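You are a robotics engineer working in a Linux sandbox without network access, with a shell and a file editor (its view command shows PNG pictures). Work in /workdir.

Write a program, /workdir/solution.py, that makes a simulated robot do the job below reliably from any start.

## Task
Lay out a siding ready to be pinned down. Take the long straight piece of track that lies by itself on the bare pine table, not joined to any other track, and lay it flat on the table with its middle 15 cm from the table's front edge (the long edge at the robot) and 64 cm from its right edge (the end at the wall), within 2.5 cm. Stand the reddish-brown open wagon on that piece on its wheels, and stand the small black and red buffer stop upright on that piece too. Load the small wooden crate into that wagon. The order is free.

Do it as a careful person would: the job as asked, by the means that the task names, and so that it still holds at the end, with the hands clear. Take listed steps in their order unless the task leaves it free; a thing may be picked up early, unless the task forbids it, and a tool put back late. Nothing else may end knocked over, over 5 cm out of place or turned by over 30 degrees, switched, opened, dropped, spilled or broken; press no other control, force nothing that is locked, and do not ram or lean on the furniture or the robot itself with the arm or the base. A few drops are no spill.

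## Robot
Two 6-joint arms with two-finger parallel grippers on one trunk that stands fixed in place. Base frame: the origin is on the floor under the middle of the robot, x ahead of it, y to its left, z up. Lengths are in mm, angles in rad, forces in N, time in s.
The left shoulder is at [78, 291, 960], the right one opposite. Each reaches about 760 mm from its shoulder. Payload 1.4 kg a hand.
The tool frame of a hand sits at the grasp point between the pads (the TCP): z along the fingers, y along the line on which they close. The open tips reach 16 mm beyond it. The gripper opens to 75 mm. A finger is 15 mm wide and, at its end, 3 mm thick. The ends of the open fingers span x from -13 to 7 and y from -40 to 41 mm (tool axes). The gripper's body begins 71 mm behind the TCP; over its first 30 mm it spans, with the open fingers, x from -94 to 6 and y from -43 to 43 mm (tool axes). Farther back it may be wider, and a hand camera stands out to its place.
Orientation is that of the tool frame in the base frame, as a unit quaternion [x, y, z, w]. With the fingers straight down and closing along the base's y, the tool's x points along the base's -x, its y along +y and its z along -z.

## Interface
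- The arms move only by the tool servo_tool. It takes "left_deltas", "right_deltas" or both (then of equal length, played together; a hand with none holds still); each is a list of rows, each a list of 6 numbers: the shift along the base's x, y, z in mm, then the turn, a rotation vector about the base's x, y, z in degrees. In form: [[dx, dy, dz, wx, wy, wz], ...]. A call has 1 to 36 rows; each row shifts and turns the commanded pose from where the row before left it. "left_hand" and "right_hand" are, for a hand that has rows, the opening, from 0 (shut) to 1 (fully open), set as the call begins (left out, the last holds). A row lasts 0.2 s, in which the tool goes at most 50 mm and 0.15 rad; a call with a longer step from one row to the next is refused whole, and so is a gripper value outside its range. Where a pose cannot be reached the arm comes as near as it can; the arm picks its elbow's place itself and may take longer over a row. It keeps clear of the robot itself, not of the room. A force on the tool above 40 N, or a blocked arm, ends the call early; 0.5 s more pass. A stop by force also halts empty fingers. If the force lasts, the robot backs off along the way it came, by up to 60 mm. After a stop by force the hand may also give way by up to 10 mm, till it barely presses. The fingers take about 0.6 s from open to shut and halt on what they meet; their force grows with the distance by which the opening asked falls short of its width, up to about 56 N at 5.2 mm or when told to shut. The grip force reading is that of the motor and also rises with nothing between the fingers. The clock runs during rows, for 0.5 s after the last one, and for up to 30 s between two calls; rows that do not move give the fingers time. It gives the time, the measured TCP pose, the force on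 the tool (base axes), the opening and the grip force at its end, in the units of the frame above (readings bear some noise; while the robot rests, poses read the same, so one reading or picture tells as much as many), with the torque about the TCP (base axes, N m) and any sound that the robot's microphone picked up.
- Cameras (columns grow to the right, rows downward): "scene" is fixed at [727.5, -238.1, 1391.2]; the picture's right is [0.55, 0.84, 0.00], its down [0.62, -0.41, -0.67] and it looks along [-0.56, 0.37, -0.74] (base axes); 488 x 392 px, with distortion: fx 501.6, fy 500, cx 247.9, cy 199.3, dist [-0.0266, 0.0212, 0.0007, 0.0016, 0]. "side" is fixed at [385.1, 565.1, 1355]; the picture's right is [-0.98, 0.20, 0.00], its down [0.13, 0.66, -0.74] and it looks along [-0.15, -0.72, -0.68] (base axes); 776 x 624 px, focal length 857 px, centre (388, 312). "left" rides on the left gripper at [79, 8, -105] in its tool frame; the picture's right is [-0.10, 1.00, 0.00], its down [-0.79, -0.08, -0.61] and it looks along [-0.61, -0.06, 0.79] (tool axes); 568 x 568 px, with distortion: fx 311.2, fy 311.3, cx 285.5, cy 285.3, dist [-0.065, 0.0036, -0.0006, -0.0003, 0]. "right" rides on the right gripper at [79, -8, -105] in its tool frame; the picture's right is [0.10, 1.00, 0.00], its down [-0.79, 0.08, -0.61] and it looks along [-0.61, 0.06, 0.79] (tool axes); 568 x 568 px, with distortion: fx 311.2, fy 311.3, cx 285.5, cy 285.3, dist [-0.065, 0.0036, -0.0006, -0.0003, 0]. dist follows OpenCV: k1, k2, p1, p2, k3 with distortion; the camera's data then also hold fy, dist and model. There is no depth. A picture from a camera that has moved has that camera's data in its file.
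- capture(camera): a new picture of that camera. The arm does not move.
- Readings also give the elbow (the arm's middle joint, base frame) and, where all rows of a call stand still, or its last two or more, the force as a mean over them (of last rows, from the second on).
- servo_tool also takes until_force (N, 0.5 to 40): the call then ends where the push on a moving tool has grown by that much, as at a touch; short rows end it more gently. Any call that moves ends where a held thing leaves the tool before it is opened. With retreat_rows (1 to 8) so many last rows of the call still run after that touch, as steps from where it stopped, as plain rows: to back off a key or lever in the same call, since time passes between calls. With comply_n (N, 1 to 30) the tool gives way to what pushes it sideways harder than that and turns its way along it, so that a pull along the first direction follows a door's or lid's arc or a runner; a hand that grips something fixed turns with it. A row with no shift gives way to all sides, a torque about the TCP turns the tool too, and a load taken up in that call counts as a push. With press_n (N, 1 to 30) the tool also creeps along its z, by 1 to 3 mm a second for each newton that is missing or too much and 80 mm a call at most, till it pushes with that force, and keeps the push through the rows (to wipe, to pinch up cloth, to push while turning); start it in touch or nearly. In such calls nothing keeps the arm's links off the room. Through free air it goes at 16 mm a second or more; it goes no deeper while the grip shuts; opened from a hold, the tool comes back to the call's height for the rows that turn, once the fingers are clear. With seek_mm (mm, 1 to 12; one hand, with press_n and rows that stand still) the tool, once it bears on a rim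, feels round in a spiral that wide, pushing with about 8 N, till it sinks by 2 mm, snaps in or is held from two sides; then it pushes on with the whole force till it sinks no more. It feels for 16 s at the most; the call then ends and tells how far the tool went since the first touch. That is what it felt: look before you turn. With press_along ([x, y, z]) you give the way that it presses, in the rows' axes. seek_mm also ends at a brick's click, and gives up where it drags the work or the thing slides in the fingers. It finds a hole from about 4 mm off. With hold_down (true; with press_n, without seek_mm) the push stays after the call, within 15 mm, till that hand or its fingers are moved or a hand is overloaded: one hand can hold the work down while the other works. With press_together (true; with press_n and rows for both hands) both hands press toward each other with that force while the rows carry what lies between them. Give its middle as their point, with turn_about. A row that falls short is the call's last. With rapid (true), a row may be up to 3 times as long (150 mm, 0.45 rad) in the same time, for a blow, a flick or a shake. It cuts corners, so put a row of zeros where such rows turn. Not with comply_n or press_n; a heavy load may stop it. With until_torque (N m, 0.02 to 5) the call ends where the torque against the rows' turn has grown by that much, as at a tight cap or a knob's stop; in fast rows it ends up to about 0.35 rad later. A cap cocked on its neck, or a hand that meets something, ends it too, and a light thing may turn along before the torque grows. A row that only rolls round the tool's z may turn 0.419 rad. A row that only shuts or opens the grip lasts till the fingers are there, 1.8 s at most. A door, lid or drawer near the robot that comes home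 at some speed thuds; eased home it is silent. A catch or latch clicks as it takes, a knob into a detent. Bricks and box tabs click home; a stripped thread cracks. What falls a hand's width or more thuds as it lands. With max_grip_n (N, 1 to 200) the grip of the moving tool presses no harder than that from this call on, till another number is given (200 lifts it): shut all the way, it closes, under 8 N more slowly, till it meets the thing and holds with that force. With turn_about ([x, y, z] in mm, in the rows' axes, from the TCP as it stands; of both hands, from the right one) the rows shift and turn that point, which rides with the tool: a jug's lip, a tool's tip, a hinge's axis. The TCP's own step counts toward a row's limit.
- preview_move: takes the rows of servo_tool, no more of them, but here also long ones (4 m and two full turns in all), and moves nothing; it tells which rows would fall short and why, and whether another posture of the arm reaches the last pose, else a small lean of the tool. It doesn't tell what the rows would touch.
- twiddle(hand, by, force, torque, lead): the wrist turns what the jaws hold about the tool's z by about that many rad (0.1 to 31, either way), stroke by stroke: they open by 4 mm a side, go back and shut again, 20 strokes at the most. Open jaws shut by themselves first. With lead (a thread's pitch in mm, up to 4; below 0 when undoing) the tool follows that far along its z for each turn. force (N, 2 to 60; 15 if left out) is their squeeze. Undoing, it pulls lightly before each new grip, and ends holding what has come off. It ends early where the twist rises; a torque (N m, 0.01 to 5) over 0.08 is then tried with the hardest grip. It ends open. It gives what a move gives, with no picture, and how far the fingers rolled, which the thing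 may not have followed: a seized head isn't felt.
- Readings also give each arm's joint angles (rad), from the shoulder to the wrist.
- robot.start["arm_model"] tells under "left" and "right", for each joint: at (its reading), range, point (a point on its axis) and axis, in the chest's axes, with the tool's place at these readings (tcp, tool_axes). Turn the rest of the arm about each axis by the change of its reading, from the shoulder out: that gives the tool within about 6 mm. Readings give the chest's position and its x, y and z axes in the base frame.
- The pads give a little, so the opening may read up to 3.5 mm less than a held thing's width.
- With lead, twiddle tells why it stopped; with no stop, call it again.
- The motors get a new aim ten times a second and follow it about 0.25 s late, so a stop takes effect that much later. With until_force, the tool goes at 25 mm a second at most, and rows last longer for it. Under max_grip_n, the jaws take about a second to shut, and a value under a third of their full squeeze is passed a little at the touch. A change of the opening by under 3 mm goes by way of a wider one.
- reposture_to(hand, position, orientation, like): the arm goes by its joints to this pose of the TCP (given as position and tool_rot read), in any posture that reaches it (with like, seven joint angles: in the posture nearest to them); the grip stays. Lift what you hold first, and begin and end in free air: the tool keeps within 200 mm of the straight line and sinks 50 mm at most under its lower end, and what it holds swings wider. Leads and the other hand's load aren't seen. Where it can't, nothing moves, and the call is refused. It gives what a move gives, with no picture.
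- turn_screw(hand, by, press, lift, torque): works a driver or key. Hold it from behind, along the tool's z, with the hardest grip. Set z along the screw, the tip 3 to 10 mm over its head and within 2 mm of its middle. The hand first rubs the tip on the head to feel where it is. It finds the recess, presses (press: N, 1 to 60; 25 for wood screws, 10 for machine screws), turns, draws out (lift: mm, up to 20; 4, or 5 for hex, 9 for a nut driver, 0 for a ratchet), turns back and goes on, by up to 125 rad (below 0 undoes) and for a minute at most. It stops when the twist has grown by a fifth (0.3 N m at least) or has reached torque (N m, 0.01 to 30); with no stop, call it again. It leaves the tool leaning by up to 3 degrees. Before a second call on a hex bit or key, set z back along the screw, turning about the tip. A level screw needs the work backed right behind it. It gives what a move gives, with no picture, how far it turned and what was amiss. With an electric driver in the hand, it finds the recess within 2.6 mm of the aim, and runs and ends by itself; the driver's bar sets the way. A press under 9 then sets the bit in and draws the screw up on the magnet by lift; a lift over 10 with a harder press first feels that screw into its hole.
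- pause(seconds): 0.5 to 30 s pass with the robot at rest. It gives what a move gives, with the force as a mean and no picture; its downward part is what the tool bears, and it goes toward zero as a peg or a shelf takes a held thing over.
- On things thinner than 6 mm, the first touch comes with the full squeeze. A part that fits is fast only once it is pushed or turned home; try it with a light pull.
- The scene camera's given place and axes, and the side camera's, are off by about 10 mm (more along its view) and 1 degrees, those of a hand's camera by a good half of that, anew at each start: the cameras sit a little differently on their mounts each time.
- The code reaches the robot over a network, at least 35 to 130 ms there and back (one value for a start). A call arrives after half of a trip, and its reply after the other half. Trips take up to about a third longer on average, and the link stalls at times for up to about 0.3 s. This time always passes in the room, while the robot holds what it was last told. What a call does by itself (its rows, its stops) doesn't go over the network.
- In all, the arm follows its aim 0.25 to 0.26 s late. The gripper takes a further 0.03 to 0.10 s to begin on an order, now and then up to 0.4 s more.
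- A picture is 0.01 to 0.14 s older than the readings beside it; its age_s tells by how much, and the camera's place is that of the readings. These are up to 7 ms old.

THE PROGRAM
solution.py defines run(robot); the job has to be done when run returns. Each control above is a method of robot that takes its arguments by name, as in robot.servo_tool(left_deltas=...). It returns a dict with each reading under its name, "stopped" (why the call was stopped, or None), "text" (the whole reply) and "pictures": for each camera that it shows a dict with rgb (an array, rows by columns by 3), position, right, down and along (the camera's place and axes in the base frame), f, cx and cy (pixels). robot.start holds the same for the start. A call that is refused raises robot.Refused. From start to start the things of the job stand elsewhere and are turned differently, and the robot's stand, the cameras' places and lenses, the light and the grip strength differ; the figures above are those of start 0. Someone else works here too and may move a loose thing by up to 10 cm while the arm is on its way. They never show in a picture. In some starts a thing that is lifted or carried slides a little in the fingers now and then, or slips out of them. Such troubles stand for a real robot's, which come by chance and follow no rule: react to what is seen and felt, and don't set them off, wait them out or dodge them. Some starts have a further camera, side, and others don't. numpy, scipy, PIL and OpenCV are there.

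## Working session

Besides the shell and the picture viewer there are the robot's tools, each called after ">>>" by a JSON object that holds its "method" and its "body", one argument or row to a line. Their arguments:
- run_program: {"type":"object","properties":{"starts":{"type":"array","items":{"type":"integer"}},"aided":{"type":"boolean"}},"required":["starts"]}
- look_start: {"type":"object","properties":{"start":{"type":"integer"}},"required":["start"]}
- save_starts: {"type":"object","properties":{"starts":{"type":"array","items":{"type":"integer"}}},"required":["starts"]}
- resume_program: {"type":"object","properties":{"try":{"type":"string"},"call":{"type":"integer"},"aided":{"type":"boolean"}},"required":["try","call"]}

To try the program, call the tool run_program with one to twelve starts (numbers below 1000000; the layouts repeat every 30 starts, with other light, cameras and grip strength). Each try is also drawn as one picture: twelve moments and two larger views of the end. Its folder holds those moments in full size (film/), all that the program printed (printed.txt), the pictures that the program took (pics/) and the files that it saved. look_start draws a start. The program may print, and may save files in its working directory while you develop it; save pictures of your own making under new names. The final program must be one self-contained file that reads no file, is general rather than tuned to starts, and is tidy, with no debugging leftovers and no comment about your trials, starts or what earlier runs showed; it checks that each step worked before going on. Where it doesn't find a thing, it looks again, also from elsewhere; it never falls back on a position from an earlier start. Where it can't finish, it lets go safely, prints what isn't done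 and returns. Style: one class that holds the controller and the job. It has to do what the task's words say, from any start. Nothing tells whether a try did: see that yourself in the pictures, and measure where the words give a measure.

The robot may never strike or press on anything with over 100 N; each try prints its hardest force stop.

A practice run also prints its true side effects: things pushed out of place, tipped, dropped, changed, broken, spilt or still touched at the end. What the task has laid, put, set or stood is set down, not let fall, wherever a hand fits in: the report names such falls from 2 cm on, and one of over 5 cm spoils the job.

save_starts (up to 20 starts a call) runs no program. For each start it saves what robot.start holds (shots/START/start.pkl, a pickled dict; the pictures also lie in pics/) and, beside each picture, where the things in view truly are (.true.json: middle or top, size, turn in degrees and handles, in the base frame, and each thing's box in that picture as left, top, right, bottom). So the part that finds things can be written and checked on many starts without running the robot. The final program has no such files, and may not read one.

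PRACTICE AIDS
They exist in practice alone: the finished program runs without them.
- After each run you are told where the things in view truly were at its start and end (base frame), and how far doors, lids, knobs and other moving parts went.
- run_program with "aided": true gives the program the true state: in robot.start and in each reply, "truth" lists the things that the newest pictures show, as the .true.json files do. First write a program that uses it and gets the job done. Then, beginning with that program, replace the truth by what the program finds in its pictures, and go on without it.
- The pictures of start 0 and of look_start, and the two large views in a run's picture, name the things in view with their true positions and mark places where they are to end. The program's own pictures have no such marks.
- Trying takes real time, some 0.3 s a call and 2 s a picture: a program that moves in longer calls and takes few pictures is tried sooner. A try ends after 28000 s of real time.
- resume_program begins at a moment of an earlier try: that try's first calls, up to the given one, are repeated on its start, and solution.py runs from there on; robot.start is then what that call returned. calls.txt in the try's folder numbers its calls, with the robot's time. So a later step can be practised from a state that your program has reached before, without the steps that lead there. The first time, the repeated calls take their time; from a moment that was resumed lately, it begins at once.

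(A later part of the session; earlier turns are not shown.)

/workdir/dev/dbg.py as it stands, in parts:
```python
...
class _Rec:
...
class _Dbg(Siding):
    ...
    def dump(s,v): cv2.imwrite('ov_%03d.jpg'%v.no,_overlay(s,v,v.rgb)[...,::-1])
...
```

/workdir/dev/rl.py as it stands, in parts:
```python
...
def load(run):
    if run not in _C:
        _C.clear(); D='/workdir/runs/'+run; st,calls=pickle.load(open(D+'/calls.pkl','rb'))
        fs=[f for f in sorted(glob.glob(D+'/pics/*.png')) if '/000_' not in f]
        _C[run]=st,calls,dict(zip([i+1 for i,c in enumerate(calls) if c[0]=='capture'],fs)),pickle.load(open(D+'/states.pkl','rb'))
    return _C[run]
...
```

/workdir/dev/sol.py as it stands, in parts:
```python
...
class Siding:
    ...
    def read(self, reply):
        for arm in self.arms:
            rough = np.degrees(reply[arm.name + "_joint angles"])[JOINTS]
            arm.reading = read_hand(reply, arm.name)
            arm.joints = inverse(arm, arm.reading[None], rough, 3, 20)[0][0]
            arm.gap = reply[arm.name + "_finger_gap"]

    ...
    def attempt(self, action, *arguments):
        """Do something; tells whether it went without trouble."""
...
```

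>>> {"method": "run_program", "body": {
  "starts": [34,35,53,37,39,40,41,42],
  "aided": true
}}

```text
start 34: the program ran to its end; ended at 369 s after 225 calls; force stops 0; side effects: none; picture: runs/026_start34/film.png
truly, at the start (base frame, mm): long straight track middle [339.0, -42.0, 752.0], turned -45.0 degrees; open wagon middle [339.0, 48.0, 766.0], turned -59.0 degrees; buffer stop middle [264.0, 105.0, 759.0], turned -11.0 degrees; model crate middle [431.0, 19.0, 758.0], turned -89.0 degrees; brown wagon bed top [339.0, 48.0, 767.0], turned -59.0 degrees; curved track middle [450.0, 270.0, 762.0], turned -22.0 degrees; long straight track middle [185.0, 468.0, 762.0], turned -45.0 degrees; pin hammer middle [677.0, 402.0, 768.0], turned -21.0 degrees
truly, at the end (base frame, mm): long straight track middle [420.0, -7.0, 752.0], turned -45.0 degrees; open wagon middle [388.0, 25.0, 771.0], turned -45.0 degrees; buffer stop middle [330.0, 81.0, 763.0], turned -45.0 degrees; model crate middle [385.0, 23.0, 782.0], turned -137.0 degrees; brown wagon bed top [388.0, 25.0, 772.0], turned -45.0 degrees; long straight track middle [185.0, 468.0, 762.0], turned -45.0 degrees; model locomotive middle [111.0, 542.0, 791.0], turned -45.0 degrees; thin-nosed pliers middle [238.0, 659.0, 765.0], turned 17.0 degrees; pliers handle middle [237.0, 677.0, 765.0], turned to 11.0 degrees (shut 11.0, open 0.0); curved track middle [450.0, 270.0, 762.0], turned -22.0 degrees
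truly, parts that move: pliers handle turns from 11 (shut) to 0 (open) degrees: 11 at the start, 11 to 11 on the way, 11 at the end; speed knob turns from 0 (shut) to 270 (open) degrees: 0 at the start, 0 to 0 on the way, 0 at the end; direction switch turns from -22 (shut) to 22 (open) degrees: -22 at the start, -22 to -22 on the way, -22 at the end; rear wheels turns from 0 (shut) to 360 (open) degrees: -8.5 at the start, -19.9 to -8.5 on the way, -19.9 at the end; front wheels turns from 0 (shut) to 360 (open) degrees: -1.7 at the start, -3 to -1.7 on the way, -3 at the end
Trouble: the load has slipped out of the fingers
Trouble: the buffer stop has moved
The siding is laid out.
calls 225 pics 71 clock 368.5 cpu 47

start 35: the program ran to its end; ended at 322 s after 191 calls; force stops 0; side effects: none; picture: runs/026_start35/film.png
truly, at the start (base frame, mm): long straight track middle [339.0, -42.0, 752.0], turned -45.0 degrees; open wagon middle [410.0, 51.0, 766.0], turned -77.0 degrees; buffer stop middle [235.0, 192.0, 759.0], turned -163.0 degrees; model crate middle [495.0, -76.0, 758.0], turned -135.0 degrees; brown wagon bed top [410.0, 51.0, 767.0], turned -77.0 degrees; curved track middle [450.0, 270.0, 762.0], turned -22.0 degrees; long straight track middle [185.0, 468.0, 762.0], turned -45.0 degrees
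truly, at the end (base frame, mm): long straight track middle [418.0, -7.0, 752.0], turned -45.0 degrees; open wagon middle [423.0, -13.0, 771.0], turned -45.0 degrees; buffer stop middle [331.0, 77.0, 763.0], turned 137.0 degrees; model crate middle [425.0, -14.0, 782.0], turned 134.0 degrees; brown wagon bed top [423.0, -13.0, 772.0], turned -45.0 degrees; long straight track middle [185.0, 468.0, 762.0], turned -45.0 degrees; model locomotive middle [111.0, 542.0, 791.0], turned -45.0 degrees; thin-nosed pliers middle [238.0, 659.0, 765.0], turned 17.0 degrees; pliers handle middle [237.0, 677.0, 765.0], turned to 11.0 degrees (shut 11.0, open 0.0); curved track middle [450.0, 270.0, 762.0], turned -22.0 degrees; pin hammer middle [677.0, 402.0, 768.0], turned -21.0 degrees; curved track middle [-14.0, 736.0, 762.0], turned -67.0 degrees
truly, parts that move: pliers handle turns from 11 (shut) to 0 (open) degrees: 11 at the start, 11 to 11 on the way, 11 at the end; speed knob turns from 0 (shut) to 270 (open) degrees: 0 at the start, 0 to 0 on the way, 0 at the end; direction switch turns from -22 (shut) to 22 (open) degrees: -22 at the start, -22 to -22 on the way, -22 at the end; front wheels turns from 0 (shut) to 360 (open) degrees: 0.2 at the start, 0.2 to 0.2 on the way, 0.2 at the end; rear wheels turns from 0 (shut) to 360 (open) degrees: -5.7 at the start, -5.7 to -5.7 on the way, -5.7 at the end
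The siding is laid out.
calls 191 pics 59 clock 321.6 cpu 39

start 53: the program ran to its end; ended at 376 s after 244 calls; force stops 0; side effects: none; picture: runs/026_start53/film.png
truly, at the start (base frame, mm): long straight track middle [375.0, -78.0, 752.0], turned -45.0 degrees; open wagon middle [402.0, 88.0, 766.0], turned 29.0 degrees; buffer stop middle [351.0, 190.0, 759.0], turned -60.0 degrees; model crate middle [534.0, -99.0, 758.0], turned 85.0 degrees; brown wagon bed top [402.0, 88.0, 767.0], turned 29.0 degrees; curved track middle [486.0, 235.0, 762.0], turned -22.0 degrees; long straight track middle [220.0, 433.0, 762.0], turned -45.0 degrees; pin hammer middle [712.0, 367.0, 768.0], turned -21.0 degrees; model locomotive middle [146.0, 507.0, 791.0], turned -45.0 degrees
truly, at the end (base frame, mm): long straight track middle [457.0, -40.0, 752.0], turned -45.0 degrees; open wagon middle [407.0, 10.0, 771.0], turned -45.0 degrees; buffer stop middle [520.0, -102.0, 762.0], turned -46.0 degrees; model crate middle [408.0, 6.0, 782.0], turned -44.0 degrees; brown wagon bed top [407.0, 10.0, 772.0], turned -45.0 degrees; long straight track middle [220.0, 433.0, 762.0], turned -45.0 degrees; model locomotive middle [146.0, 507.0, 791.0], turned -45.0 degrees; thin-nosed pliers middle [273.0, 624.0, 765.0], turned 17.0 degrees; pliers handle middle [272.0, 642.0, 765.0], turned to 11.0 degrees (shut 11.0, open 0.0); curved track middle [486.0, 235.0, 762.0], turned -22.0 degrees; curved track middle [21.0, 701.0, 762.0], turned -67.0 degrees; pin hammer middle [712.0, 367.0, 768.0], turned -21.0 degrees
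truly, parts that move: pliers handle turns from 11 (shut) to 0 (open) degrees: 11 at the start, 11 to 11 on the way, 11 at the end; speed knob turns from 0 (shut) to 270 (open) degrees: 0 at the start, 0 to 0 on the way, 0 at the end; direction switch turns from -22 (shut) to 22 (open) degrees: -22 at the start, -22 to -22 on the way, -22 at the end; rear wheels turns from 0 (shut) to 360 (open) degrees: -27.8 at the start, -78.4 to -27.8 on the way, -78.4 at the end; front wheels turns from 0 (shut) to 360 (open) degrees: -1.2 at the start, -2.2 to -1.2 on the way, -2.2 at the end
The siding is laid out.
calls 244 pics 71 clock 375.7 cpu 43

start 37: the program ran to its end; ended at 345 s after 226 calls; force stops 0; side effects: none; picture: runs/026_start37/film.png
truly, at the start (base frame, mm): long straight track middle [375.0, -78.0, 752.0], turned -45.0 degrees; open wagon middle [515.0, -18.0, 766.0], turned -164.0 degrees; buffer stop middle [354.0, 77.0, 759.0], turned -14.0 degrees; model crate middle [504.0, -122.0, 758.0], turned 146.0 degrees; brown wagon bed top [515.0, -18.0, 767.0], turned -164.0 degrees; curved track middle [486.0, 235.0, 762.0], turned -22.0 degrees; long straight track middle [220.0, 433.0, 762.0], turned -45.0 degrees
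truly, at the end (base frame, mm): long straight track middle [453.0, -43.0, 752.0], turned -45.0 degrees; open wagon middle [461.0, -51.0, 771.0], turned 135.0 degrees; buffer stop middle [363.0, 44.0, 763.0], turned -44.0 degrees; model crate middle [461.0, -51.0, 782.0], turned 136.0 degrees; brown wagon bed top [461.0, -51.0, 772.0], turned 135.0 degrees; long straight track middle [220.0, 433.0, 762.0], turned -45.0 degrees; model locomotive middle [146.0, 507.0, 791.0], turned -45.0 degrees; curved track middle [486.0, 235.0, 762.0], turned -22.0 degrees
truly, parts that move: speed knob turns from 0 (shut) to 270 (open) degrees: 0 at the start, 0 to 0 on the way, 0 at the end; direction switch turns from -22 (shut) to 22 (open) degrees: -22 at the start, -22 to -22 on the way, -22 at the end; front wheels turns from 0 (shut) to 360 (open) degrees: 0 at the start, -25 to 10.5 on the way, -25 at the end; rear wheels turns from 0 (shut) to 360 (open) degrees: 0 at the start, -19.7 to 0 on the way, -19.7 at the end; pliers handle turns from 11 (shut) to 0 (open) degrees: 11 at the start, 11 to 11 on the way, 11 at the end
The siding is laid out.
calls 226 pics 70 clock 344.5 cpu 49

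start 39: the program ran to its end; ended at 281 s after 173 calls; force stops 0; side effects: none; picture: runs/026_start39/film.png
truly, at the start (base frame, mm): long straight track middle [375.0, -78.0, 752.0], turned -45.0 degrees; open wagon middle [523.0, -45.0, 766.0], turned 147.0 degrees; buffer stop middle [310.0, 134.0, 759.0], turned 65.0 degrees; model crate middle [566.0, -20.0, 758.0], turned -135.0 degrees; brown wagon bed top [523.0, -45.0, 767.0], turned 147.0 degrees; curved track middle [486.0, 235.0, 762.0], turned -22.0 degrees; long straight track middle [220.0, 433.0, 762.0], turned -45.0 degrees; model locomotive middle [146.0, 507.0, 791.0], turned -45.0 degrees
truly, at the end (base frame, mm): long straight track middle [455.0, -44.0, 752.0], turned -45.0 degrees; open wagon middle [458.0, -47.0, 771.0], turned 135.0 degrees; buffer stop middle [365.0, 48.0, 763.0], turned 134.0 degrees; model crate middle [461.0, -47.0, 782.0], turned -137.0 degrees; brown wagon bed top [458.0, -47.0, 772.0], turned 135.0 degrees; long straight track middle [220.0, 433.0, 762.0], turned -45.0 degrees; model locomotive middle [146.0, 507.0, 791.0], turned -45.0 degrees; thin-nosed pliers middle [273.0, 624.0, 765.0], turned 17.0 degrees; pliers handle middle [272.0, 642.0, 765.0], turned to 11.0 degrees (shut 11.0, open 0.0); curved track middle [486.0, 235.0, 762.0], turned -22.0 degrees; curved track middle [21.0, 701.0, 762.0], turned -67.0 degrees; pin packet middle [489.0, 687.0, 765.0]
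truly, parts that move: pliers handle turns from 11 (shut) to 0 (open) degrees: 11 at the start, 11 to 11 on the way, 11 at the end; speed knob turns from 0 (shut) to 270 (open) degrees: 0 at the start, 0 to 0 on the way, 0 at the end; direction switch turns from -22 (shut) to 22 (open) degrees: -22 at the start, -22 to -22 on the way, -22 at the end; front wheels turns from 0 (shut) to 360 (open) degrees: -117.2 at the start, -126.8 to -117.2 on the way, -126.8 at the end; rear wheels turns from 0 (shut) to 360 (open) degrees: -258 at the start, -258 to -244.1 on the way, -244.1 at the end
The siding is laid out.
calls 173 pics 55 clock 280.5 cpu 36

start 40: the program ran to its end; ended at 305 s after 184 calls; force stops 0; side effects: none; picture: runs/026_start40/film.png
truly, at the start (base frame, mm): long straight track middle [339.0, -42.0, 752.0], turned -45.0 degrees; open wagon middle [465.0, 1.0, 766.0], turned 154.0 degrees; buffer stop middle [269.0, 122.0, 759.0], turned 93.0 degrees; model crate middle [525.0, -44.0, 758.0], turned -44.0 degrees; brown wagon bed top [465.0, 1.0, 767.0], turned 154.0 degrees; curved track middle [451.0, 270.0, 762.0], turned -22.0 degrees; speed knob middle [747.0, -218.0, 804.0], turned to 0.0 degrees (shut 0.0, open 270.0); track tester middle [718.0, -39.0, 758.0], turned -31.0 degrees; long straight track middle [185.0, 468.0, 762.0], turned -45.0 degrees; train controller middle [764.0, -226.0, 773.0], turned -45.0 degrees
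truly, at the end (base frame, mm): long straight track middle [417.0, -8.0, 752.0], turned -45.0 degrees; open wagon middle [419.0, -10.0, 771.0], turned 135.0 degrees; buffer stop middle [329.0, 81.0, 762.0], turned 134.0 degrees; model crate middle [419.0, -12.0, 782.0], turned -44.0 degrees; brown wagon bed top [419.0, -10.0, 772.0], turned 135.0 degrees; long straight track middle [185.0, 468.0, 762.0], turned -45.0 degrees; model locomotive middle [111.0, 542.0, 791.0], turned -45.0 degrees; curved track middle [451.0, 270.0, 762.0], turned -22.0 degrees; pin hammer middle [677.0, 402.0, 768.0], turned -21.0 degrees
truly, parts that move: speed knob turns from 0 (shut) to 270 (open) degrees: 0 at the start, 0 to 0 on the way, 0 at the end; direction switch turns from -22 (shut) to 22 (open) degrees: -22 at the start, -22 to -22 on the way, -22 at the end; rear wheels turns from 0 (shut) to 360 (open) degrees: 0 at the start, -19 to 0 on the way, -19 at the end; front wheels turns from 0 (shut) to 360 (open) degrees: -6.9 at the start, -6.9 to -6.9 on the way, -6.9 at the end
The siding is laid out.
calls 184 pics 57 clock 305.1 cpu 41

start 41: the program ran to its end; ended at 298 s after 189 calls; force stops 0; side effects: none; picture: runs/026_start41/film.png
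truly, at the start (base frame, mm): long straight track middle [339.0, -42.0, 752.0], turned -45.0 degrees; open wagon middle [431.0, 36.0, 766.0], turned -81.0 degrees; buffer stop middle [372.0, 122.0, 759.0], turned 8.0 degrees; model crate middle [442.0, -74.0, 758.0], turned 57.0 degrees; brown wagon bed top [431.0, 36.0, 767.0], turned -81.0 degrees; curved track middle [451.0, 270.0, 762.0], turned -22.0 degrees; long straight track middle [185.0, 468.0, 762.0], turned -45.0 degrees; track tester middle [718.0, -39.0, 758.0], turned -31.0 degrees
truly, at the end (base frame, mm): long straight track middle [418.0, -11.0, 752.0], turned -45.0 degrees; open wagon middle [420.0, -14.0, 771.0], turned -46.0 degrees; buffer stop middle [329.0, 78.0, 762.0], turned -45.0 degrees; model crate middle [423.0, -14.0, 782.0], turned 44.0 degrees; brown wagon bed top [420.0, -14.0, 772.0], turned -46.0 degrees; long straight track middle [185.0, 468.0, 762.0], turned -45.0 degrees; model locomotive middle [111.0, 542.0, 791.0], turned -45.0 degrees; thin-nosed pliers middle [238.0, 659.0, 765.0], turned 17.0 degrees; pliers handle middle [237.0, 677.0, 765.0], turned to 11.0 degrees (shut 11.0, open 0.0); curved track middle [451.0, 270.0, 762.0], turned -22.0 degrees; pin hammer middle [677.0, 402.0, 768.0], turned -21.0 degrees; pin packet middle [454.0, 722.0, 765.0]
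truly, parts that move: pliers handle turns from 11 (shut) to 0 (open) degrees: 11 at the start, 11 to 11 on the way, 11 at the end; speed knob turns from 0 (shut) to 270 (open) degrees: 0 at the start, 0 to 0 on the way, 0 at the end; direction switch turns from -22 (shut) to 22 (open) degrees: -22 at the start, -22 to -22 on the way, -22 at the end; front wheels turns from 0 (shut) to 360 (open) degrees: 9.9 at the start, 9.9 to 17.6 on the way, 17.6 at the end; rear wheels turns from 0 (shut) to 360 (open) degrees: 15.1 at the start, 14 to 15.1 on the way, 14 at the end
The siding is laid out.
calls 189 pics 60 clock 298.2 cpu 40

start 42: the program ran to its end; ended at 307 s after 198 calls; force stops 0; side effects: none; picture: runs/026_start42/film.png
truly, at the start (base frame, mm): long straight track middle [339.0, 28.0, 752.0], turned -45.0 degrees; open wagon middle [501.0, 2.0, 766.0], turned 111.0 degrees; buffer stop middle [346.0, 165.0, 759.0], turned -106.0 degrees; model crate middle [530.0, 83.0, 758.0], turned -151.0 degrees; brown wagon bed top [501.0, 2.0, 767.0], turned 111.0 degrees; curved track middle [451.0, 341.0, 762.0], turned -22.0 degrees; long straight track middle [185.0, 539.0, 762.0], turned -45.0 degrees; pin hammer middle [677.0, 472.0, 768.0], turned -21.0 degrees
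truly, at the end (base frame, mm): long straight track middle [418.0, 62.0, 752.0], turned -45.0 degrees; open wagon middle [419.0, 60.0, 771.0], turned 135.0 degrees; buffer stop middle [497.0, -15.0, 763.0], turned -42.0 degrees; model crate middle [420.0, 58.0, 782.0], turned -135.0 degrees; brown wagon bed top [419.0, 60.0, 772.0], turned 135.0 degrees; long straight track middle [185.0, 539.0, 762.0], turned -45.0 degrees; model locomotive middle [111.0, 613.0, 791.0], turned -45.0 degrees; curved track middle [451.0, 341.0, 762.0], turned -22.0 degrees; thin-nosed pliers middle [238.0, 730.0, 765.0], turned 17.0 degrees; pliers handle middle [237.0, 748.0, 765.0], turned to 11.0 degrees (shut 11.0, open 0.0); pin hammer middle [677.0, 472.0, 768.0], turned -21.0 degrees
truly, parts that move: speed knob turns from 0 (shut) to 270 (open) degrees: 0 at the start, 0 to 0 on the way, 0 at the end; pliers handle turns from 11 (shut) to 0 (open) degrees: 11 at the start, 11 to 11 on the way, 11 at the end; direction switch turns from -22 (shut) to 22 (open) degrees: -22 at the start, -22 to -22 on the way, -22 at the end; front wheels turns from 0 (shut) to 360 (open) degrees: -1.8 at the start, -1.8 to 1.8 on the way, 1.8 at the end; rear wheels turns from 0 (shut) to 360 (open) degrees: -18.8 at the start, -27.8 to -18.8 on the way, -27.8 at the end
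The siding is laid out.
calls 198 pics 62 clock 306.8 cpu 40
```

```bash
cd /workdir/dev; for r in 34 35; do grep -E "chart|TRANSFER|DONE|TROUB|grasp|pull" ../runs/026_start$r/log.txt | cut -c1-200; echo; done; cat e14.py | head -30
```

```text
 10    22s chart True table -44.3 136.3 seam/board/end/right 164.3 274.9 458.3 945.2 ['tr', 'wa', 'bu', 'cr'] off -1.2 0.7 0.2 0.7 -0.9 -1.2 | 0.9 -0.3 1.6 0.5 -0.6 -2.3
 23    50s chart True table -44.7 138.3 seam/board/end/right 164.1 275.0 457.6 945.6 ['tr', 'wa', 'bu', 'cr'] off -1.1 1.3 0.4 0.8 -1.1 -1.7 | 0.2 -0.5 1.5 0.5 -0.8 -2.7
 23    50s TRANSFER wagon aside
 25    70s grasp wagon left cost 1.4 hold 0.0 0.0 12.0 0.0 0.0 180.0 gap 53.0 to None 215.6 220.0 0.0 0.0 0.0 180.0
 44    94s DONE wagon placed False rel -54.1 152.1 0.0 0.0 0.0 -179.7 goal 305.6 150.0 T wagon rel -52.3 149.9 16.0 yaw 0 tilt 0
 44    94s TRANSFER crate aside
 46    99s grasp crate left cost 1.6 hold 0.0 0.0 10.3 0.0 0.0 -90.0 gap 38.0 to None 305.6 220.0 0.0 0.0 0.0 0.0
 73   135s DONE crate placed False rel 35.1 150.6 0.0 0.0 0.0 -1.3 goal 305.6 150.0 T crate rel 40.3 152.0 8.0 yaw -90 tilt 0
 73   135s TRANSFER buffer stop aside
 75   144s grasp buffer stop left cost 4.3 hold -12.4 0.0 9.5 0.0 10.0 0.0 gap 50.0 to None 125.6 220.0 0.0 0.0 0.0 0.0
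 95   170s DONE buffer stop placed False rel -145.0 150.7 0.0 0.0 0.0 -0.9 goal 305.6 150.0 T stop rel -141.4 149.9 9.0 yaw -1 tilt 0
100   185s TRANSFER track 
102   188s grasp track right cost 0.0 hold 0.0 0.0 0.0 0.0 0.0 0.0 gap 50.0 to None 305.6 150.0 0.0 0.0 0.0 -0.0
112   202s TROUBLE the load has slipped out of the fingers
118   210s TRANSFER track 
120   215s grasp track right cost 0.0 hold 0.0 0.0 0.0 0.0 0.0 0.0 gap 50.0 to None 305.6 150.0 0.0 0.0 0.0 -0.0
142   243s DONE track placed True rel 0.0 0.0 0.0 0.0 0.0 -0.0 goal 305.6 150.0 T trk(302 292) track rel -0.0 0.0 2.0 yaw 0 tilt 0
142   243s TRANSFER wagon 
145   256s grasp wagon left cost 0.9 hold 0.0 0.0 12.0 0.0 0.0 180.0 gap 53.0 to track -50.0 0.0 5.2 0.0 0.0 180.0
171   286s DONE wagon placed True rel -47.8 0.0 5.2 0.0 0.0 -180.0 goal 305.6 150.0 T wagon rel -45.3 0.0 21.0 yaw 0 tilt 0
171   286s TRANSFER buffer stop 
173   290s grasp buffer stop left cost 3.1 hold -12.4 0.0 8.5 0.0 0.0 0.0 gap 50.0 to track -130.0 0.0 5.2 0.0 0.0 0.0
176   295s TROUBLE the buffer stop has moved
178   299s TRANSFER buffer stop 
180   301s grasp buffer stop left cost 5.0 hold -12.4 0.0 8.5 0.0 0.0 0.0 gap 40.0 to track -130.0 0.0 5.2 0.0 0.0 0.0
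200   329s DONE buffer stop placed True rel -129.4 -1.8 5.2 0.0 0.0 -0.4 goal 305.6 150.0 T stop rel -125.9 -1.4 13.0 yaw 0 tilt 4
200   329s TRANSFER crate 
202   334s grasp crate left cost 8.8 hold 0.0 0.0 11.1 0.0 -8.0 0.0 gap 38.0 to wagon 0.0 0.0 17.0 0.0 0.0 180.0
222   360s DONE crate placed True rel -46.7 -0.6 22.2 0.0 0.0 179.8 goal 305.6 150.0 T crate rel -46.0 -3.5 32.0 yaw 88 tilt 0

 10    24s chart True table -45.5 148.8 seam/board/end/right 164.2 275.0 449.2 940.1 ['tr', 'wa', 'bu', 'cr'] off -1.5 2.0 1.4 -1.9 -1.2 -0.6 | 0.9 -1.4 0.1 -3.9 1.2 1.3
 23    51s chart True table -45.1 146.9 seam/board/end/right 164.3 275.4 453.8 943.4 ['tr', 'wa', 'bu', 'cr'] off -1.7 1.1 1.8 -1.8 -1.4 -0.3 | 2.4 -1.8 -0.3 -4.0 1.0 1.7
 23    51s TRANSFER wagon aside
 25    70s grasp wagon left cost 0.9 hold 0.0 0.0 12.0 0.0 0.0 180.0 gap 53.0 to None 243.4 220.2 0.0 0.0 0.0 180.0
 43    92s DONE wagon placed False rel -23.2 151.9 0.0 0.0 0.0 179.8 goal 303.4 150.0 T wagon rel -21.2 149.9 16.0 yaw 0 tilt 0
 43    92s TRANSFER crate aside
 45    97s grasp crate left cost 4.9 hold 0.0 0.0 13.5 0.0 -32.0 0.0 gap 38.0 to None 393.4 220.2 0.0 0.0 0.0 0.0
 69   126s DONE crate placed False rel 123.3 151.5 0.0 0.0 0.0 1.6 goal 303.4 150.0 T crate rel 122.3 149.2 8.0 yaw -90 tilt 0
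 77   151s TRANSFER track 
 80   163s grasp track right cost 0.0 hold 0.0 0.0 0.0 0.0 0.0 0.0 gap 50.0 to None 303.4 150.0 0.0 0.0 0.0 -0.0
105   192s DONE track placed True rel 0.0 0.0 0.0 0.0 0.0 0.0 goal 303.4 150.0 T trk(301 290) track rel 0.0 0.0 2.0 yaw 0 tilt 0
105   192s TRANSFER wagon 
108   204s grasp wagon left cost 1.1 hold 0.0 0.0 12.8 0.0 8.0 180.0 gap 53.0 to track 0.0 0.0 5.2 0.0 0.0 180.0
130   230s DONE wagon placed True rel 2.5 -0.5 5.2 0.0 0.0 -180.0 goal 303.4 150.0 T wagon rel 7.1 0.0 21.0 yaw 0 tilt 0
130   230s TRANSFER buffer stop 
132   235s grasp buffer stop left cost 3.6 hold -12.4 0.0 9.5 0.0 -10.0 180.0 gap 50.0 to track -130.0 0.0 5.2 0.0 0.0 180.0
151   259s DONE buffer stop placed True rel -127.3 -1.2 5.2 0.0 0.0 -179.4 goal 303.4 150.0 T stop rel -120.9 -2.1 13.0 yaw 2 tilt 4
151   259s TRANSFER crate 
154   270s grasp crate right cost 11.6 hold 0.0 0.0 12.7 24.0 -0.0 90.0 gap 38.0 to wagon 0.0 0.0 17.0 0.0 0.0 90.0
188   312s DONE crate placed True rel 2.8 -0.6 22.2 0.0 0.0 179.2 goal 303.4 150.0 T crate rel 9.9 0.0 32.0 yaw -1 tilt 0

import pickle,glob,numpy as np
N={'open wagon':'wagon','buffer stop':'stop','model crate':'crate','long straight track':'track'}
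for f in sorted(glob.glob('../runs/0*/calls.pkl')):
    if f[8:11]<'012': continue
    st,calls=pickle.load(open(f,'rb')); last={}; out=[]; lastno={}; shut=[]
    for i,rep in enumerate([st]+[c[2] for c in calls]):
        if i and 'max_grip_n' in calls[i-1][1]: shut.append(i)
        for t in rep.get('truth') or []:
            n=N.get(t['name'])
            if not n or (n=='track' and t['centre'][2]>758 and t['centre'][1]>330): continue
            c=np.array(t['centre'])
            if n in last and np.linalg.norm(c-last[n][0])>12 and abs(c[2]-last[n][0][2])<7:
                hands=[np.array(r[2][s+'_position']) for r in calls[max(lastno[n]-1,0):i] if r[0]=='servo_tool' for s in('left','right') if r[2][s+'_finger_gap']<36]
                if not hands: out.append('%s@%d %s->%s d%.0f dir%.0f yaw%.0f'%(n,i,last[n][0].astype(int),c.astype(int),np.linalg.norm(c-last[n][0]),np.degrees(np.arctan2(*(c-last[n][0])[1::-1])),t['yaw']-last[n][1]))
            last[n]=c,t['yaw']; lastno[n]=i
    print(f[8:-10],*out)
```

```bash
cd /workdir/dev; cat dbg.py; grep -E "chart|TRANSFER|DONE|TROUB|grasp|pull" ../runs/023_start34/log.txt | cut -c1-200; python3 e14.py | tail -22
```

```text
# ================= debugging wrapper =================
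import pickle, time, traceback
_NAME={'long straight track':'track','open wagon':'wagon','buffer stop':'stop','model crate':'crate'}
def _overlay(S,view,rgb):
    im=rgb.copy(); im[view.hidden>0]=im[view.hidden>0]//8*7
    S.aim_view(view)
    def seg(T,a,b,col):
        P=carry(T,a+np.linspace(0,1,60)[:,None]*(b-a)); P=P[P[:,2]>25]
        if len(P)>1: cv2.polylines(im,[np.int32(np.clip(project(view,P),-2e3,2e3)*16)],False,col,1,cv2.LINE_AA,4)
    for body in S.marks+list(S.things):
        if not body.known: continue
        T=S.to_camera(view,body); col=(0,255,255) if body in S.marks else (0,255,0) if body in view.seen else (255,0,255) if body.held else (255,255,255)
        for a,b,k in body.lines: seg(T,a,b,col)
        if body is not S.track:
            for c,k in body.parts:
                if carry(T,c)[:,2].min()>10:
                    for i,j in outline(view,T,c): seg(T,c[i],c[j],col)
    return im
def _plain(x,memo=None):
    memo={} if memo is None else memo
    if isinstance(x,Record):
        if id(x) not in memo:
            import types; memo[id(x)]=o=types.SimpleNamespace(); o.__dict__.update({k:_plain(v,memo) for k,v in x.__dict__.items()})
        return memo[id(x)]
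    if isinstance(x,(list,tuple)): return type(x)(_plain(v,memo) for v in x)
    if isinstance(x,dict): return {k:_plain(v,memo) for k,v in x.items()}
    return x
class _Rec:
    def __init__(s,r): s.r=r; s.start=r.start; s.Refused=r.Refused; s.calls=[]; s.truth={}; s.clock=0; s.note(r.start)
    def note(s,rep):
        s.clock=rep.get('clock',s.clock) or s.clock; s.fresh={}
        for t in rep.get('truth') or []:
            if t['name'] in _NAME and not (t['name'][0]=='l' and t['centre'][1]>330): s.truth[_NAME[t['name']]]=s.fresh[_NAME[t['name']]]=t
    def __getattr__(s,n):
        def f(**kw):
            rep=getattr(s.r,n)(**kw); s.note(rep); s.last=rep
            for p in (rep.get('pictures') or {}).values(): s.rgb=p['rgb']
            s.calls.append((n,kw,{'notes':[l for l in rep.get('text','').split('\n') if not l.startswith(('left_','right_','chest','clock','truth')) and 'joints allow' not in l]}|{k:({c:{a:b for a,b in p.items() if a!='rgb'} for c,p in v.items()} if k=='pictures' and v else v) for k,v in rep.items() if k!='text'}))
            return rep
        return f
class _Dbg(Siding):
    L=[]; ST={}
    def say(s,*a): s.L.append('%3d %5.0fs '%(len(s.robot.calls),s.robot.clock)+' '.join(map(str,a)))
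    def f(s,a): return ' '.join('%.1f'%x for x in a)
    def take(s,arm,picture=None):
        v=super().take(arm,picture); v.rgb=picture['rgb'] if picture else s.robot.rgb; v.no=len(s.robot.calls); return v
    def dump(s,v): cv2.imwrite('ov_%03d.jpg'%v.no,_overlay(s,v,v.rgb)[...,::-1])
    def chart(s,views):
        r=super().chart(views)
        for v in views: s.dump(v)
        s.say('chart',r,'table',s.f(s.table),'seam/board/end/right',s.f([s.seam.pose[1],s.board.pose[1],s.board.pose[0],s.right_edge.pose[0]]),[t.name[:2] for t in s.things if t.known],'off',s.f(s.left.offset),'|',s.f(s.right.offset)); return r
    def look(s,arm):
        s.ST[len(s.robot.calls)+1]=pickle.dumps(_plain(({k:x for k,x in s.__dict__.items() if k!='robot'},arm.name)))
        v=super().look(arm); s.dump(v); h=s.hand(arm); o=''
        for t in v.seen: o+=' %s(%s)'%(t.name[:2],s.f(t.pose[[0,1,5]]))
        if arm.load: o+=' HELD(%s)'%s.f(arm.load.pose-arm.load.grasped)+' at(%s)'%s.f(s.where(arm.load))
        s.say('  look',arm.name[0],'tip',s.f(h[:3,3]),o,''.join(b.name[0]+str(c) for b,c in v.support),'T',s.tr(arm.load.name if arm.load else None)); return v
    def tr(s,only=None):
        T=s.robot.truth; o=''
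        if 'track' not in T: return ''
        k=T['track']
        if not only or only=='track': o='trk(%.0f %.0f) '%((k['centre'][0]-k['centre'][1])*.7071,(k['centre'][0]+k['centre'][1])*.7071) if 'track' in s.robot.fresh else ''
        F=np.linalg.inv(shift(*k['centre'][:2],750)@turn(2,wrap(k['yaw']+45,180)-45))
        for n,t in s.robot.fresh.items():
            if only and (n[:2]==only[:2] or n=='stop' and only[0]=='b'):
                c=carry(F,np.array([t['centre']]))[0]; o+='%s rel %s yaw %.0f tilt %s'%(n,s.f(c),wrap(t['yaw']-k['yaw'],180),t['tilt'])
        return o
    def settle(s,arm,goal,tolerance,pace=8.0):
        n=len(s.robot.calls); super().settle(arm,goal,tolerance,pace); s.say('    settle x%d'%(len(s.robot.calls)-n),s.f(difference(goal,s.hand(arm))))
    def grasp(s,thing,plan):
        p=pose_of(plan.hold); s.say('grasp',thing.name,plan.arm.name,'cost %.1f'%plan.cost,'hold',s.f(p),'gap',plan.gap,'to',plan.place.on and plan.place.on.name,s.f(plan.place.pose))
        super().grasp(thing,plan); s.say('  held gap',plan.arm.gap,s.f(thing.pose))
    def release(s,arm,bearer=None):
        s.say('  release at',s.f(s.where(arm.load)),'F',s.robot.last.get(arm.name+'_wrist_force')); super().release(arm,bearer)
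    def transfer(s,thing,aside=False):
        s.say('TRANSFER',thing.name,'aside' if aside else '')
        try: super().transfer(thing,aside)
        except Trouble as e: s.say('TROUBLE',e); raise
        s.say('DONE',thing.name,'placed',thing.placed,'rel',s.f(relative(thing,s.track)),'goal',s.f(s.goal),'T',s.tr(thing.name))
    def pull_out(s,t): s.say('TRANSFER pull_out'); super().pull_out(t)
    def look_over(s,w): s.say('look_over',[t.name for t in w]); super().look_over(w)
def run(robot):
    R=_Rec(robot); S=_Dbg(R); t=time.process_time()
    try: S.run()
    except Exception: print(traceback.format_exc()[-900:])
    finally:
        open('log.txt','w').write('\n'.join(S.L)+'\n'); pickle.dump((robot.start,R.calls),open('calls.pkl','wb')); pickle.dump(S.ST,open('states.pkl','wb'))
        print('calls',len(R.calls),'pics',sum(c[0]=='capture' for c in R.calls),'clock',R.clock,'cpu %.0f'%(time.process_time()-t))
 10    22s chart True table -44.2 136.1 seam/board/end/right 164.3 274.8 458.2 945.7 ['tr', 'wa', 'bu', 'cr'] off -1.1 0.7 0.2 0.6 -0.9 -1.2 | 0.8 -0.3 1.6 0.5 -0.5 -2.3
 23    51s chart True table -44.7 138.1 seam/board/end/right 164.2 275.1 457.8 946.1 ['tr', 'wa', 'bu', 'cr'] off -0.9 1.2 0.4 0.8 -1.1 -1.7 | 0.1 -0.4 1.6 0.5 -0.8 -2.7
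 23    51s TRANSFER wagon aside
 25    72s grasp wagon left cost 1.4 hold 0.0 0.0 12.0 0.0 0.0 180.0 gap 53.0 to None 216.1 220.0 0.0 0.0 0.0 180.0
 44    96s DONE wagon placed False rel -55.3 151.2 0.0 0.0 0.0 -179.7 goal 306.1 150.0 T wagon rel -53.7 149.9 16.0 yaw 0 tilt 0
 44    96s TRANSFER crate aside
 46   101s grasp crate left cost 1.6 hold 0.0 0.0 10.3 0.0 0.0 -90.0 gap 38.0 to None 306.1 220.0 0.0 0.0 0.0 0.0
 65   130s DONE crate placed False rel 34.2 150.7 0.0 0.0 0.0 -1.0 goal 306.1 150.0 T crate rel 39.6 152.7 8.0 yaw -90 tilt 0
 65   130s TRANSFER buffer stop aside
 67   138s TROUBLE there is no way to take the buffer stop
 77   166s TRANSFER track 
 80   178s grasp track right cost 0.0 hold 0.0 0.0 0.0 0.0 0.0 0.0 gap 50.0 to None 306.1 150.0 0.0 0.0 0.0 -0.0
104   208s DONE track placed True rel 0.0 0.0 0.0 0.0 0.0 0.0 goal 306.1 150.0 T trk(301 291) track rel 0.0 0.0 2.0 yaw 0 tilt 0
104   208s TRANSFER wagon 
107   221s grasp wagon left cost 0.9 hold 0.0 0.0 12.0 0.0 0.0 180.0 gap 53.0 to track -50.0 0.0 5.2 0.0 0.0 180.0
133   250s DONE wagon placed False rel -49.8 2.8 5.2 0.0 0.0 -179.8 goal 306.1 150.0 T wagon rel -46.0 2.1 21.0 yaw 0 tilt 1
133   250s TRANSFER wagon 
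135   252s grasp wagon left cost 0.8 hold 0.0 0.0 12.0 0.0 0.0 180.0 gap 53.0 to track -50.0 0.0 5.2 0.0 0.0 180.0
159   279s DONE wagon placed True rel -26.0 0.3 5.2 0.0 0.0 -179.5 goal 306.1 150.0 T wagon rel -48.1 0.0 21.0 yaw 0 tilt 0
167   305s TRANSFER buffer stop 
167   305s TROUBLE there is no way to take the buffer stop
169   308s TRANSFER buffer stop 
169   308s TROUBLE there is no way to take the buffer stop
171   311s TRANSFER buffer stop 
171   311s TROUBLE there is no way to take the buffer stop
173   313s TRANSFER buffer stop 
173   313s TROUBLE there is no way to take the buffer stop
175   316s TRANSFER buffer stop 
175   316s TROUBLE there is no way to take the buffer stop
177   318s TRANSFER buffer stop 
177   318s TROUBLE there is no way to take the buffer stop
179   321s TRANSFER buffer stop 
179   321s TROUBLE there is no way to take the buffer stop
181   324s TRANSFER buffer stop 
181   324s TROUBLE there is no way to take the buffer stop
022_start20
022_start38
022_start50
022_start54
022_start58
022_start80 stop@139 [217 131 759]->[256 167 759] d53 dir43 yaw0
023_start31 stop@24 [391 115 759]->[321 147 759] d77 dir155 yaw0
023_start32 crate@163 [541  40 758]->[497  97 758] d72 dir128 yaw3 crate@164 [497  97 758]->[486 111 758] d18 dir128 yaw0
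023_start33
023_start34 stop@66 [264 105 759]->[196 142 759] d77 dir151 yaw5
023_start35 stop@132 [235 192 759]->[144 220 759] d95 dir163 yaw8
023_start36
023_start53
023_start58
026_start34 stop@175 [345 164 759]->[378  93 759] d78 dir-65 yaw0
026_start35
026_start37
026_start39
026_start40
026_start41
026_start42
026_start53
```

```bash
cd /workdir/dev; cat > res.py <<'EOF'
# build a solution.py that resumes from the state before a recorded look: res.py RUN LOOKNO
import sys,pickle,base64,zlib
run,no=sys.argv[1],int(sys.argv[2])
D='/workdir/runs/'+run; st,calls=pickle.load(open(D+'/calls.pkl','rb')); ST=pickle.load(open(D+'/states.pkl','rb'))
assert no in ST,sorted(ST)
st=dict(st); st['pictures']={c:{k:v for k,v in p.items() if k!='rgb'} for c,p in st['pictures'].items()}
blob=base64.b64encode(zlib.compress(pickle.dumps((st,ST[no])))).decode()
s=open('sol.py').read()+open('dbg.py').read().split('def run(robot):')[0]+'''
def run(robot):
    import base64,zlib
    st,state=pickle.loads(zlib.decompress(base64.b64decode(%r)))
    R=_Rec(robot); now=R.start; R.start=st; S=_Dbg(R); d,name=pickle.loads(state); R.last=now
    old=list(d['arms'])+list(d['things'])+list(d['marks']); new=list(S.arms)+list(S.things)+list(S.marks)
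    m={id(a):b for a,b in zip(old,new)}
    for a,b in zip(old,new):
        for k,v in a.__dict__.items():
            if k not in ('parts','lines','grips','size','force','limits'): setattr(b,k,m.get(id(v),v))
    S.table[:]=d['table']; S.goal=d['goal']; S.read(now)
    try: S.attempt(S.look,getattr(S,name)); S.run()
    except Exception: print(traceback.format_exc()[-900:])
    finally:
        open('log.txt','w').write('\\n'.join(S.L)+'\\n'); pickle.dump((st,R.calls),open('calls.pkl','wb')); pickle.dump(S.ST,open('states.pkl','wb'))
'''%blob
open('../solution.py','w').write(s); print('resume at call',no-1)
EOF
python3 res.py 023_start34 67; sed -n 64,69p ../runs/023_start34/calls.txt | cut -c1-200
```

```text
resume at call 66
64 129.6 s servo_tool
65 129.7 s capture
66 138.1 s servo_tool
67 138.2 s capture
68 139.9 s servo_tool
69 140.9 s servo_tool
```

>>> {"method": "resume_program", "body": {
  "try": "023_start34",
  "call": 66,
  "aided": true
}}

```text
start 34: the program ran to its end; ended at 374 s after 133 calls; force stops 0; side effects: none; picture: runs/027_start34/film.png
truly, at the start (base frame, mm): long straight track middle [339.0, -42.0, 752.0], turned -45.0 degrees; open wagon middle [339.0, 48.0, 766.0], turned -59.0 degrees; buffer stop middle [264.0, 105.0, 759.0], turned -11.0 degrees; model crate middle [431.0, 19.0, 758.0], turned -89.0 degrees; brown wagon bed top [339.0, 48.0, 767.0], turned -59.0 degrees; curved track middle [450.0, 270.0, 762.0], turned -22.0 degrees; long straight track middle [185.0, 468.0, 762.0], turned -45.0 degrees; pin hammer middle [677.0, 402.0, 768.0], turned -21.0 degrees
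truly, at the end (base frame, mm): long straight track middle [418.0, -8.0, 752.0], turned -45.0 degrees; open wagon middle [387.0, 24.0, 771.0], turned -44.0 degrees; buffer stop middle [330.0, 78.0, 763.0], turned -44.0 degrees; model crate middle [387.0, 23.0, 782.0], turned -135.0 degrees; brown wagon bed top [387.0, 24.0, 772.0], turned -44.0 degrees; long straight track middle [185.0, 468.0, 762.0], turned -45.0 degrees; model locomotive middle [111.0, 542.0, 791.0], turned -45.0 degrees; thin-nosed pliers middle [238.0, 659.0, 765.0], turned 17.0 degrees; pliers handle middle [237.0, 677.0, 765.0], turned to 11.0 degrees (shut 11.0, open 0.0); curved track middle [450.0, 270.0, 762.0], turned -22.0 degrees
truly, parts that move: pliers handle turns from 11 (shut) to 0 (open) degrees: 11 at the start, 11 to 11 on the way, 11 at the end; speed knob turns from 0 (shut) to 270 (open) degrees: 0 at the start, 0 to 0 on the way, 0 at the end; direction switch turns from -22 (shut) to 22 (open) degrees: -22 at the start, -22 to -22 on the way, -22 at the end; front wheels turns from 0 (shut) to 360 (open) degrees: -8.8 at the start, -8.8 to -1.4 on the way, -1.4 at the end; rear wheels turns from 0 (shut) to 360 (open) degrees: -9.8 at the start, -79.7 to -9.8 on the way, -79.7 at the end
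Trouble: the left arm did not get where it was sent
The siding is laid out.
```

```bash
cd /workdir/dev; cut -c1-220 ../runs/027_start34/log.txt | grep -v settle | head -70
```

```text
  1   138s   look l tip 99.8 110.0 58.0  bu(38.0 98.9 38.9) f98p156b36b81t49 T trk(269 210) 
  1   138s look_over ['track', 'wagon', 'buffer stop', 'crate']
  3   141s   look l tip 174.6 132.0 159.6  tr(272.6 69.2 -0.0) wa(217.2 219.2 -179.7) f115p134b98b23t213w71 T trk(269 210) 
  6   152s   look r tip 345.1 129.3 161.8  tr(272.6 69.3 0.0) cr(311.3 222.2 -1.7) f94p131b92b51t157c27 T trk(269 210) 
  9   164s   look l tip 34.6 130.4 160.5  tr(272.6 69.4 -0.0) bu(38.6 98.8 39.0) cr(312.6 222.3 10.3) p134b99t123b46c9 T trk(269 210) 
  9   164s TRANSFER track 
 12   175s   look r tip 275.5 69.7 53.7  tr(272.6 69.2 -0.0) wa(217.8 220.0 -179.9) cr(311.0 222.5 2.5) f89p106b47b20t253w49c22 T trk(269 210) 
 12   175s grasp track right cost 0.0 hold 0.0 0.0 0.0 0.0 0.0 0.0 gap 50.0 to None 306.1 150.0 0.0 0.0 0.0 -0.0
 16   180s   look r tip 272.8 69.5 13.0  tr(272.6 69.1 -0.0) cr(311.0 223.4 1.4) f103p117b24b17t261c36 T trk(269 210) 
 20   184s   look r tip 272.5 68.8 6.3  tr(272.6 69.0 -0.1) cr(311.0 223.5 -0.6) f107p113b23b17t261c41 T trk(269 210) 
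 23   189s   held gap 29.3 0.2 0.0 -1.8 0.0 -0.1 0.0
 26   192s   look r tip 272.2 70.0 19.8  cr(310.5 223.3 -1.1) HELD(-0.0 0.1 -0.6 -0.0 0.7 -0.3) at(272.4 70.0 17.5 -0.3 0.6 0.0) f112p130b27b17c31 T trk(270 211) track rel 0.0 0.0 19.0 yaw 0 tilt 1
 28   195s   look r tip 304.9 152.5 23.9  wa(217.9 219.8 -179.5) cr(311.2 222.7 0.7) HELD(0.0 0.0 -0.5 -0.0 0.5 -0.2) at(305.2 152.6 21.6 0.2 0.0 -0.2) f57b98b17w111c37 T trk(300 293) track rel -0.0 0.0 23.0 yaw 0 tilt 0
 30   197s   look r tip 306.7 150.0 8.9  wa(218.9 220.0 -179.4) cr(311.9 222.7 1.1) HELD(-0.0 0.0 -0.4 -0.0 0.7 -0.2) at(306.9 150.0 6.7 0.2 -0.2 0.2) f42b78b17w100c39 T trk(302 291) track rel -0.0 0.0 9.0 yaw 0 tilt 1
 31   199s   release at 305.9 150.4 0.6 0.2 0.1 0.1 F [-0.1, -0.5, 2.8]
 34   204s look_over ['track']
 36   206s   look r tip 177.2 131.4 158.1  tr(306.2 150.3 0.1) wa(219.5 219.1 -179.7) cr(311.9 222.7 1.1) f94p41b106b25t181w69c4 T trk(302 291) 
 36   206s DONE track placed True rel 0.0 0.0 0.0 0.0 0.0 0.0 goal 306.1 150.0 T trk(302 291) track rel -0.0 0.0 2.0 yaw 0 tilt 0
 36   206s TRANSFER wagon 
 39   219s   look l tip 221.3 222.4 55.8  tr(306.2 150.9 -0.1) wa(218.3 220.6 -179.8) cr(312.7 222.8 2.1) f35b109t179w122c27 T trk(302 291) 
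 39   219s grasp wagon left cost 0.9 hold 0.0 0.0 12.0 0.0 0.0 180.0 gap 53.0 to track -50.0 0.0 5.2 0.0 0.0 180.0
 43   224s   look l tip 217.9 220.8 34.6  tr(306.2 150.8 -0.1) wa(218.1 220.4 -179.9) cr(312.4 222.7 2.5) f35p0b93t158w125c27 T trk(302 291) 
 45   226s   look l tip 218.2 220.3 12.7  tr(306.2 150.8 -0.3) wa(218.0 220.6 -179.7) cr(312.8 222.7 -4.1) f19b98t170w129c29 T trk(302 291) 
 47   230s   held gap 32.5 2.0 -0.0 -9.8 0.0 -0.4 -180.0
 49   231s   look l tip 216.0 218.4 25.7  tr(306.2 150.3 0.1) cr(312.2 221.9 -3.6) HELD(-0.6 -0.0 0.4 0.0 0.1 -0.2) at(217.2 218.4 16.3 -0.1 0.5 179.9) f29p15b106t172c14 T wagon rel -86.3 67.9 31.0 yaw 0 tilt 0
 51   234s   look l tip 257.7 153.2 31.8  tr(306.2 150.1 0.1) cr(312.0 222.5 0.6) HELD(-1.4 0.0 -13.8 -0.0 2.2 -0.1) at(258.3 153.3 8.1 0.3 1.5 179.7) f70b103t138c35 T wagon rel -43.8 2.8 21.0 yaw 0 tilt 0
 55   237s   look l tip 255.6 149.3 35.3  tr(306.2 150.1 0.2) cr(312.4 222.7 0.7) HELD(-1.5 0.1 -13.8 -0.1 2.3 0.0) at(256.8 149.3 11.7 -0.2 -0.1 179.9) f73b97t133c36 T wagon rel -46.0 -0.7 25.0 yaw 0 tilt 2
 56   239s   release at 258.6 150.3 8.2 0.3 -0.7 -179.8 F [0.3, -0.4, 2.3]
 60   244s   look l tip 254.7 150.1 57.1  tr(306.2 150.0 0.2) wa(258.8 150.2 -179.3) f72b109b11t154w102 T trk(301 290) 
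 60   244s DONE wagon placed True rel -47.4 0.4 5.2 0.0 0.0 -179.5 goal 306.1 150.0 T wagon rel -44.5 0.7 21.0 yaw 1 tilt 0
 60   244s TRANSFER pull_out
 64   252s   look l tip 71.1 129.0 27.0  bu(38.2 98.8 38.7) f53p129b28b88t10 T trk(301 290) 
 70   265s look_over ['buffer stop']
 72   269s   look l tip 177.1 131.4 159.6  tr(306.2 150.1 0.2) wa(260.7 149.7 -179.4) f115p38b98b23t124w60 T trk(301 290) 
 75   280s   look r tip 344.9 128.7 163.0  tr(306.2 150.0 0.2) wa(261.1 149.3 -179.5) cr(311.8 222.6 -0.1) f95p39b91b51t101w69c28 T trk(301 290) 
 78   292s   look l tip 33.3 129.3 159.9  tr(306.1 150.4 0.4) wa(261.2 149.9 -179.2) bu(77.3 117.4 77.2) cr(313.1 221.7 12.0) p82b98t56w42b40c9 T trk(301 290) 
 78   292s TRANSFER buffer stop 
 80   297s   look l tip 74.6 102.4 55.4  tr(306.1 150.4 0.4) wa(259.7 149.4 -179.2) bu(75.7 116.8 77.5) f71p88b12t5w48b47 T trk(301 290) 
 80   297s grasp buffer stop left cost 12.1 hold -12.4 0.0 9.5 0.0 10.0 0.0 gap 50.0 to track -130.0 0.0 5.2 0.0 0.0 0.0
 83   302s   look l tip 72.4 104.6 25.5  tr(306.1 150.0 0.4) wa(259.8 149.5 -179.4) bu(75.6 117.0 77.3) f64p90t13w36b57 T trk(301 290) 
 85   305s   look l tip 73.2 105.3 9.3  tr(306.1 150.1 0.4) wa(260.2 150.1 -179.4) bu(76.1 117.1 77.4) f59p82t12w24b42 T trk(301 290) 
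 87   309s   held gap 29.3 13.7 0.0 -6.6 0.0 -10.1 0.0
 89   310s   look l tip 73.7 105.8 27.3  tr(306.1 149.9 0.3) wa(258.9 149.4 -179.6) HELD(-0.2 -0.2 1.2 -0.2 0.6 -0.1) at(76.5 117.9 19.6 -0.6 -0.1 77.4) f66p67t40w42 T stop rel -225.6 -31.8 27.0 yaw 78 tilt 0
 91   315s   look l tip 164.5 154.7 24.2  tr(306.1 150.1 0.3) wa(258.2 150.0 -180.1) HELD(-1.2 -0.1 1.4 0.0 2.3 0.1) at(176.0 154.8 17.0 -0.3 1.5 1.1) f68p55b98t30w30 T stop rel -124.5 5.7 24.0 yaw 1 tilt 0
 94   318s   look l tip 164.0 149.7 17.9  tr(306.1 150.0 0.3) wa(258.7 150.1 -179.2) HELD(-1.1 -0.2 1.5 0.2 2.6 -0.1) at(175.9 149.6 11.2 0.2 0.1 0.2) f64p58b73t28w26 T stop rel -125.9 0.0 18.0 yaw 0 tilt 2
 95   320s   release at 177.8 147.6 6.1 -0.2 -0.4 0.2 F [0.6, 0.1, 2.1]
 99   325s   look l tip 165.0 148.2 56.1  tr(306.1 151.6 0.8) wa(258.3 150.3 -179.1) bu(178.4 148.1 -0.1) f85p52b111t25w70b41 T trk(301 290) 
 99   325s DONE buffer stop placed True rel -127.7 -1.6 5.2 0.0 0.0 -1.0 goal 306.1 150.0 T stop rel -123.0 -1.4 13.0 yaw 1 tilt 4
 99   325s TRANSFER crate 
101   329s   look l tip 314.1 219.6 59.3  tr(306.1 150.7 0.3) wa(259.4 151.2 -179.6) cr(310.5 222.6 -2.3) f32b115b29t44w106c45 T trk(301 290) 
101   329s grasp crate left cost 9.0 hold 0.0 0.0 11.1 0.0 -8.0 0.0 gap 38.0 to wagon 0.0 0.0 17.0 0.0 0.0 180.0
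106   338s   look l tip 311.6 224.0 23.0  tr(306.1 150.7 -0.1) wa(257.8 150.7 -179.5) cr(310.9 222.5 2.1) f41b100b37t36w120c53 T trk(301 290) 
111   342s   look l tip 309.4 223.3 22.6  tr(306.1 150.9 -0.1) wa(258.2 151.0 -179.6) cr(311.2 222.9 3.1) f35b101b36t35w131c40 T trk(301 290) 
114   345s   look l tip 312.5 222.4 13.3  tr(306.1 151.3 -0.2) wa(258.7 151.4 -179.5) cr(311.2 222.9 1.2) f31b104b34t32w123c46 T trk(301 290) 
116   349s   held gap 17.4 -5.4 0.0 -11.1 0.0 8.6 0.0
119   352s   look l tip 313.9 223.4 54.0  tr(306.1 150.8 0.0) wa(258.0 150.9 -179.5) HELD(0.0 0.0 0.0 0.0 0.0 0.0) at(310.3 223.1 42.2 0.1 0.0 3.7) f52b106b57t73w154 T crate rel 8.5 72.1 50.0 yaw -86 tilt 0
121   355s   look l tip 261.1 153.6 56.6  tr(306.1 150.0 0.1) wa(257.9 150.2 -179.8) HELD(0.0 0.0 0.0 0.0 0.0 0.0) at(257.4 153.5 44.9 -0.0 0.0 0.5) f85b118b45t57w61 T crate rel -43.1 3.5 51.0 yaw -89 tilt 0
124   358s   look l tip 262.5 150.8 53.7  tr(306.1 150.1 0.1) wa(258.0 150.5 -179.7) HELD(0.0 0.0 0.0 0.0 0.0 0.0) at(258.9 150.8 42.0 0.1 -0.5 0.2) f84b110b43t47w63 T crate rel -41.7 0.7 48.0 yaw -90 tilt 1
126   361s   release at 256.9 150.4 26.0 0.0 0.1 0.1 F [-3.2, 2.2, 1.8]
130   365s   look l tip 260.1 148.3 56.7  tr(306.1 150.0 0.2) wa(258.1 150.0 -179.0) cr(258.9 149.6 -179.7) f71b88b15t73w92 T trk(301 290) 
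130   365s DONE crate placed True rel -47.2 -0.2 22.2 0.0 0.0 -179.9 goal 306.1 150.0 T crate rel -43.8 0.0 32.0 yaw -90 tilt 0
130   365s look_over ['track', 'wagon', 'buffer stop', 'crate']
132   368s   look l tip 179.0 129.5 162.0  tr(306.1 150.1 0.2) wa(260.4 149.7 -179.4) bu(180.1 147.3 -1.5) cr(259.1 150.0 -179.0) f119p29b97b25t88w54b29 T trk(301 290) 
```

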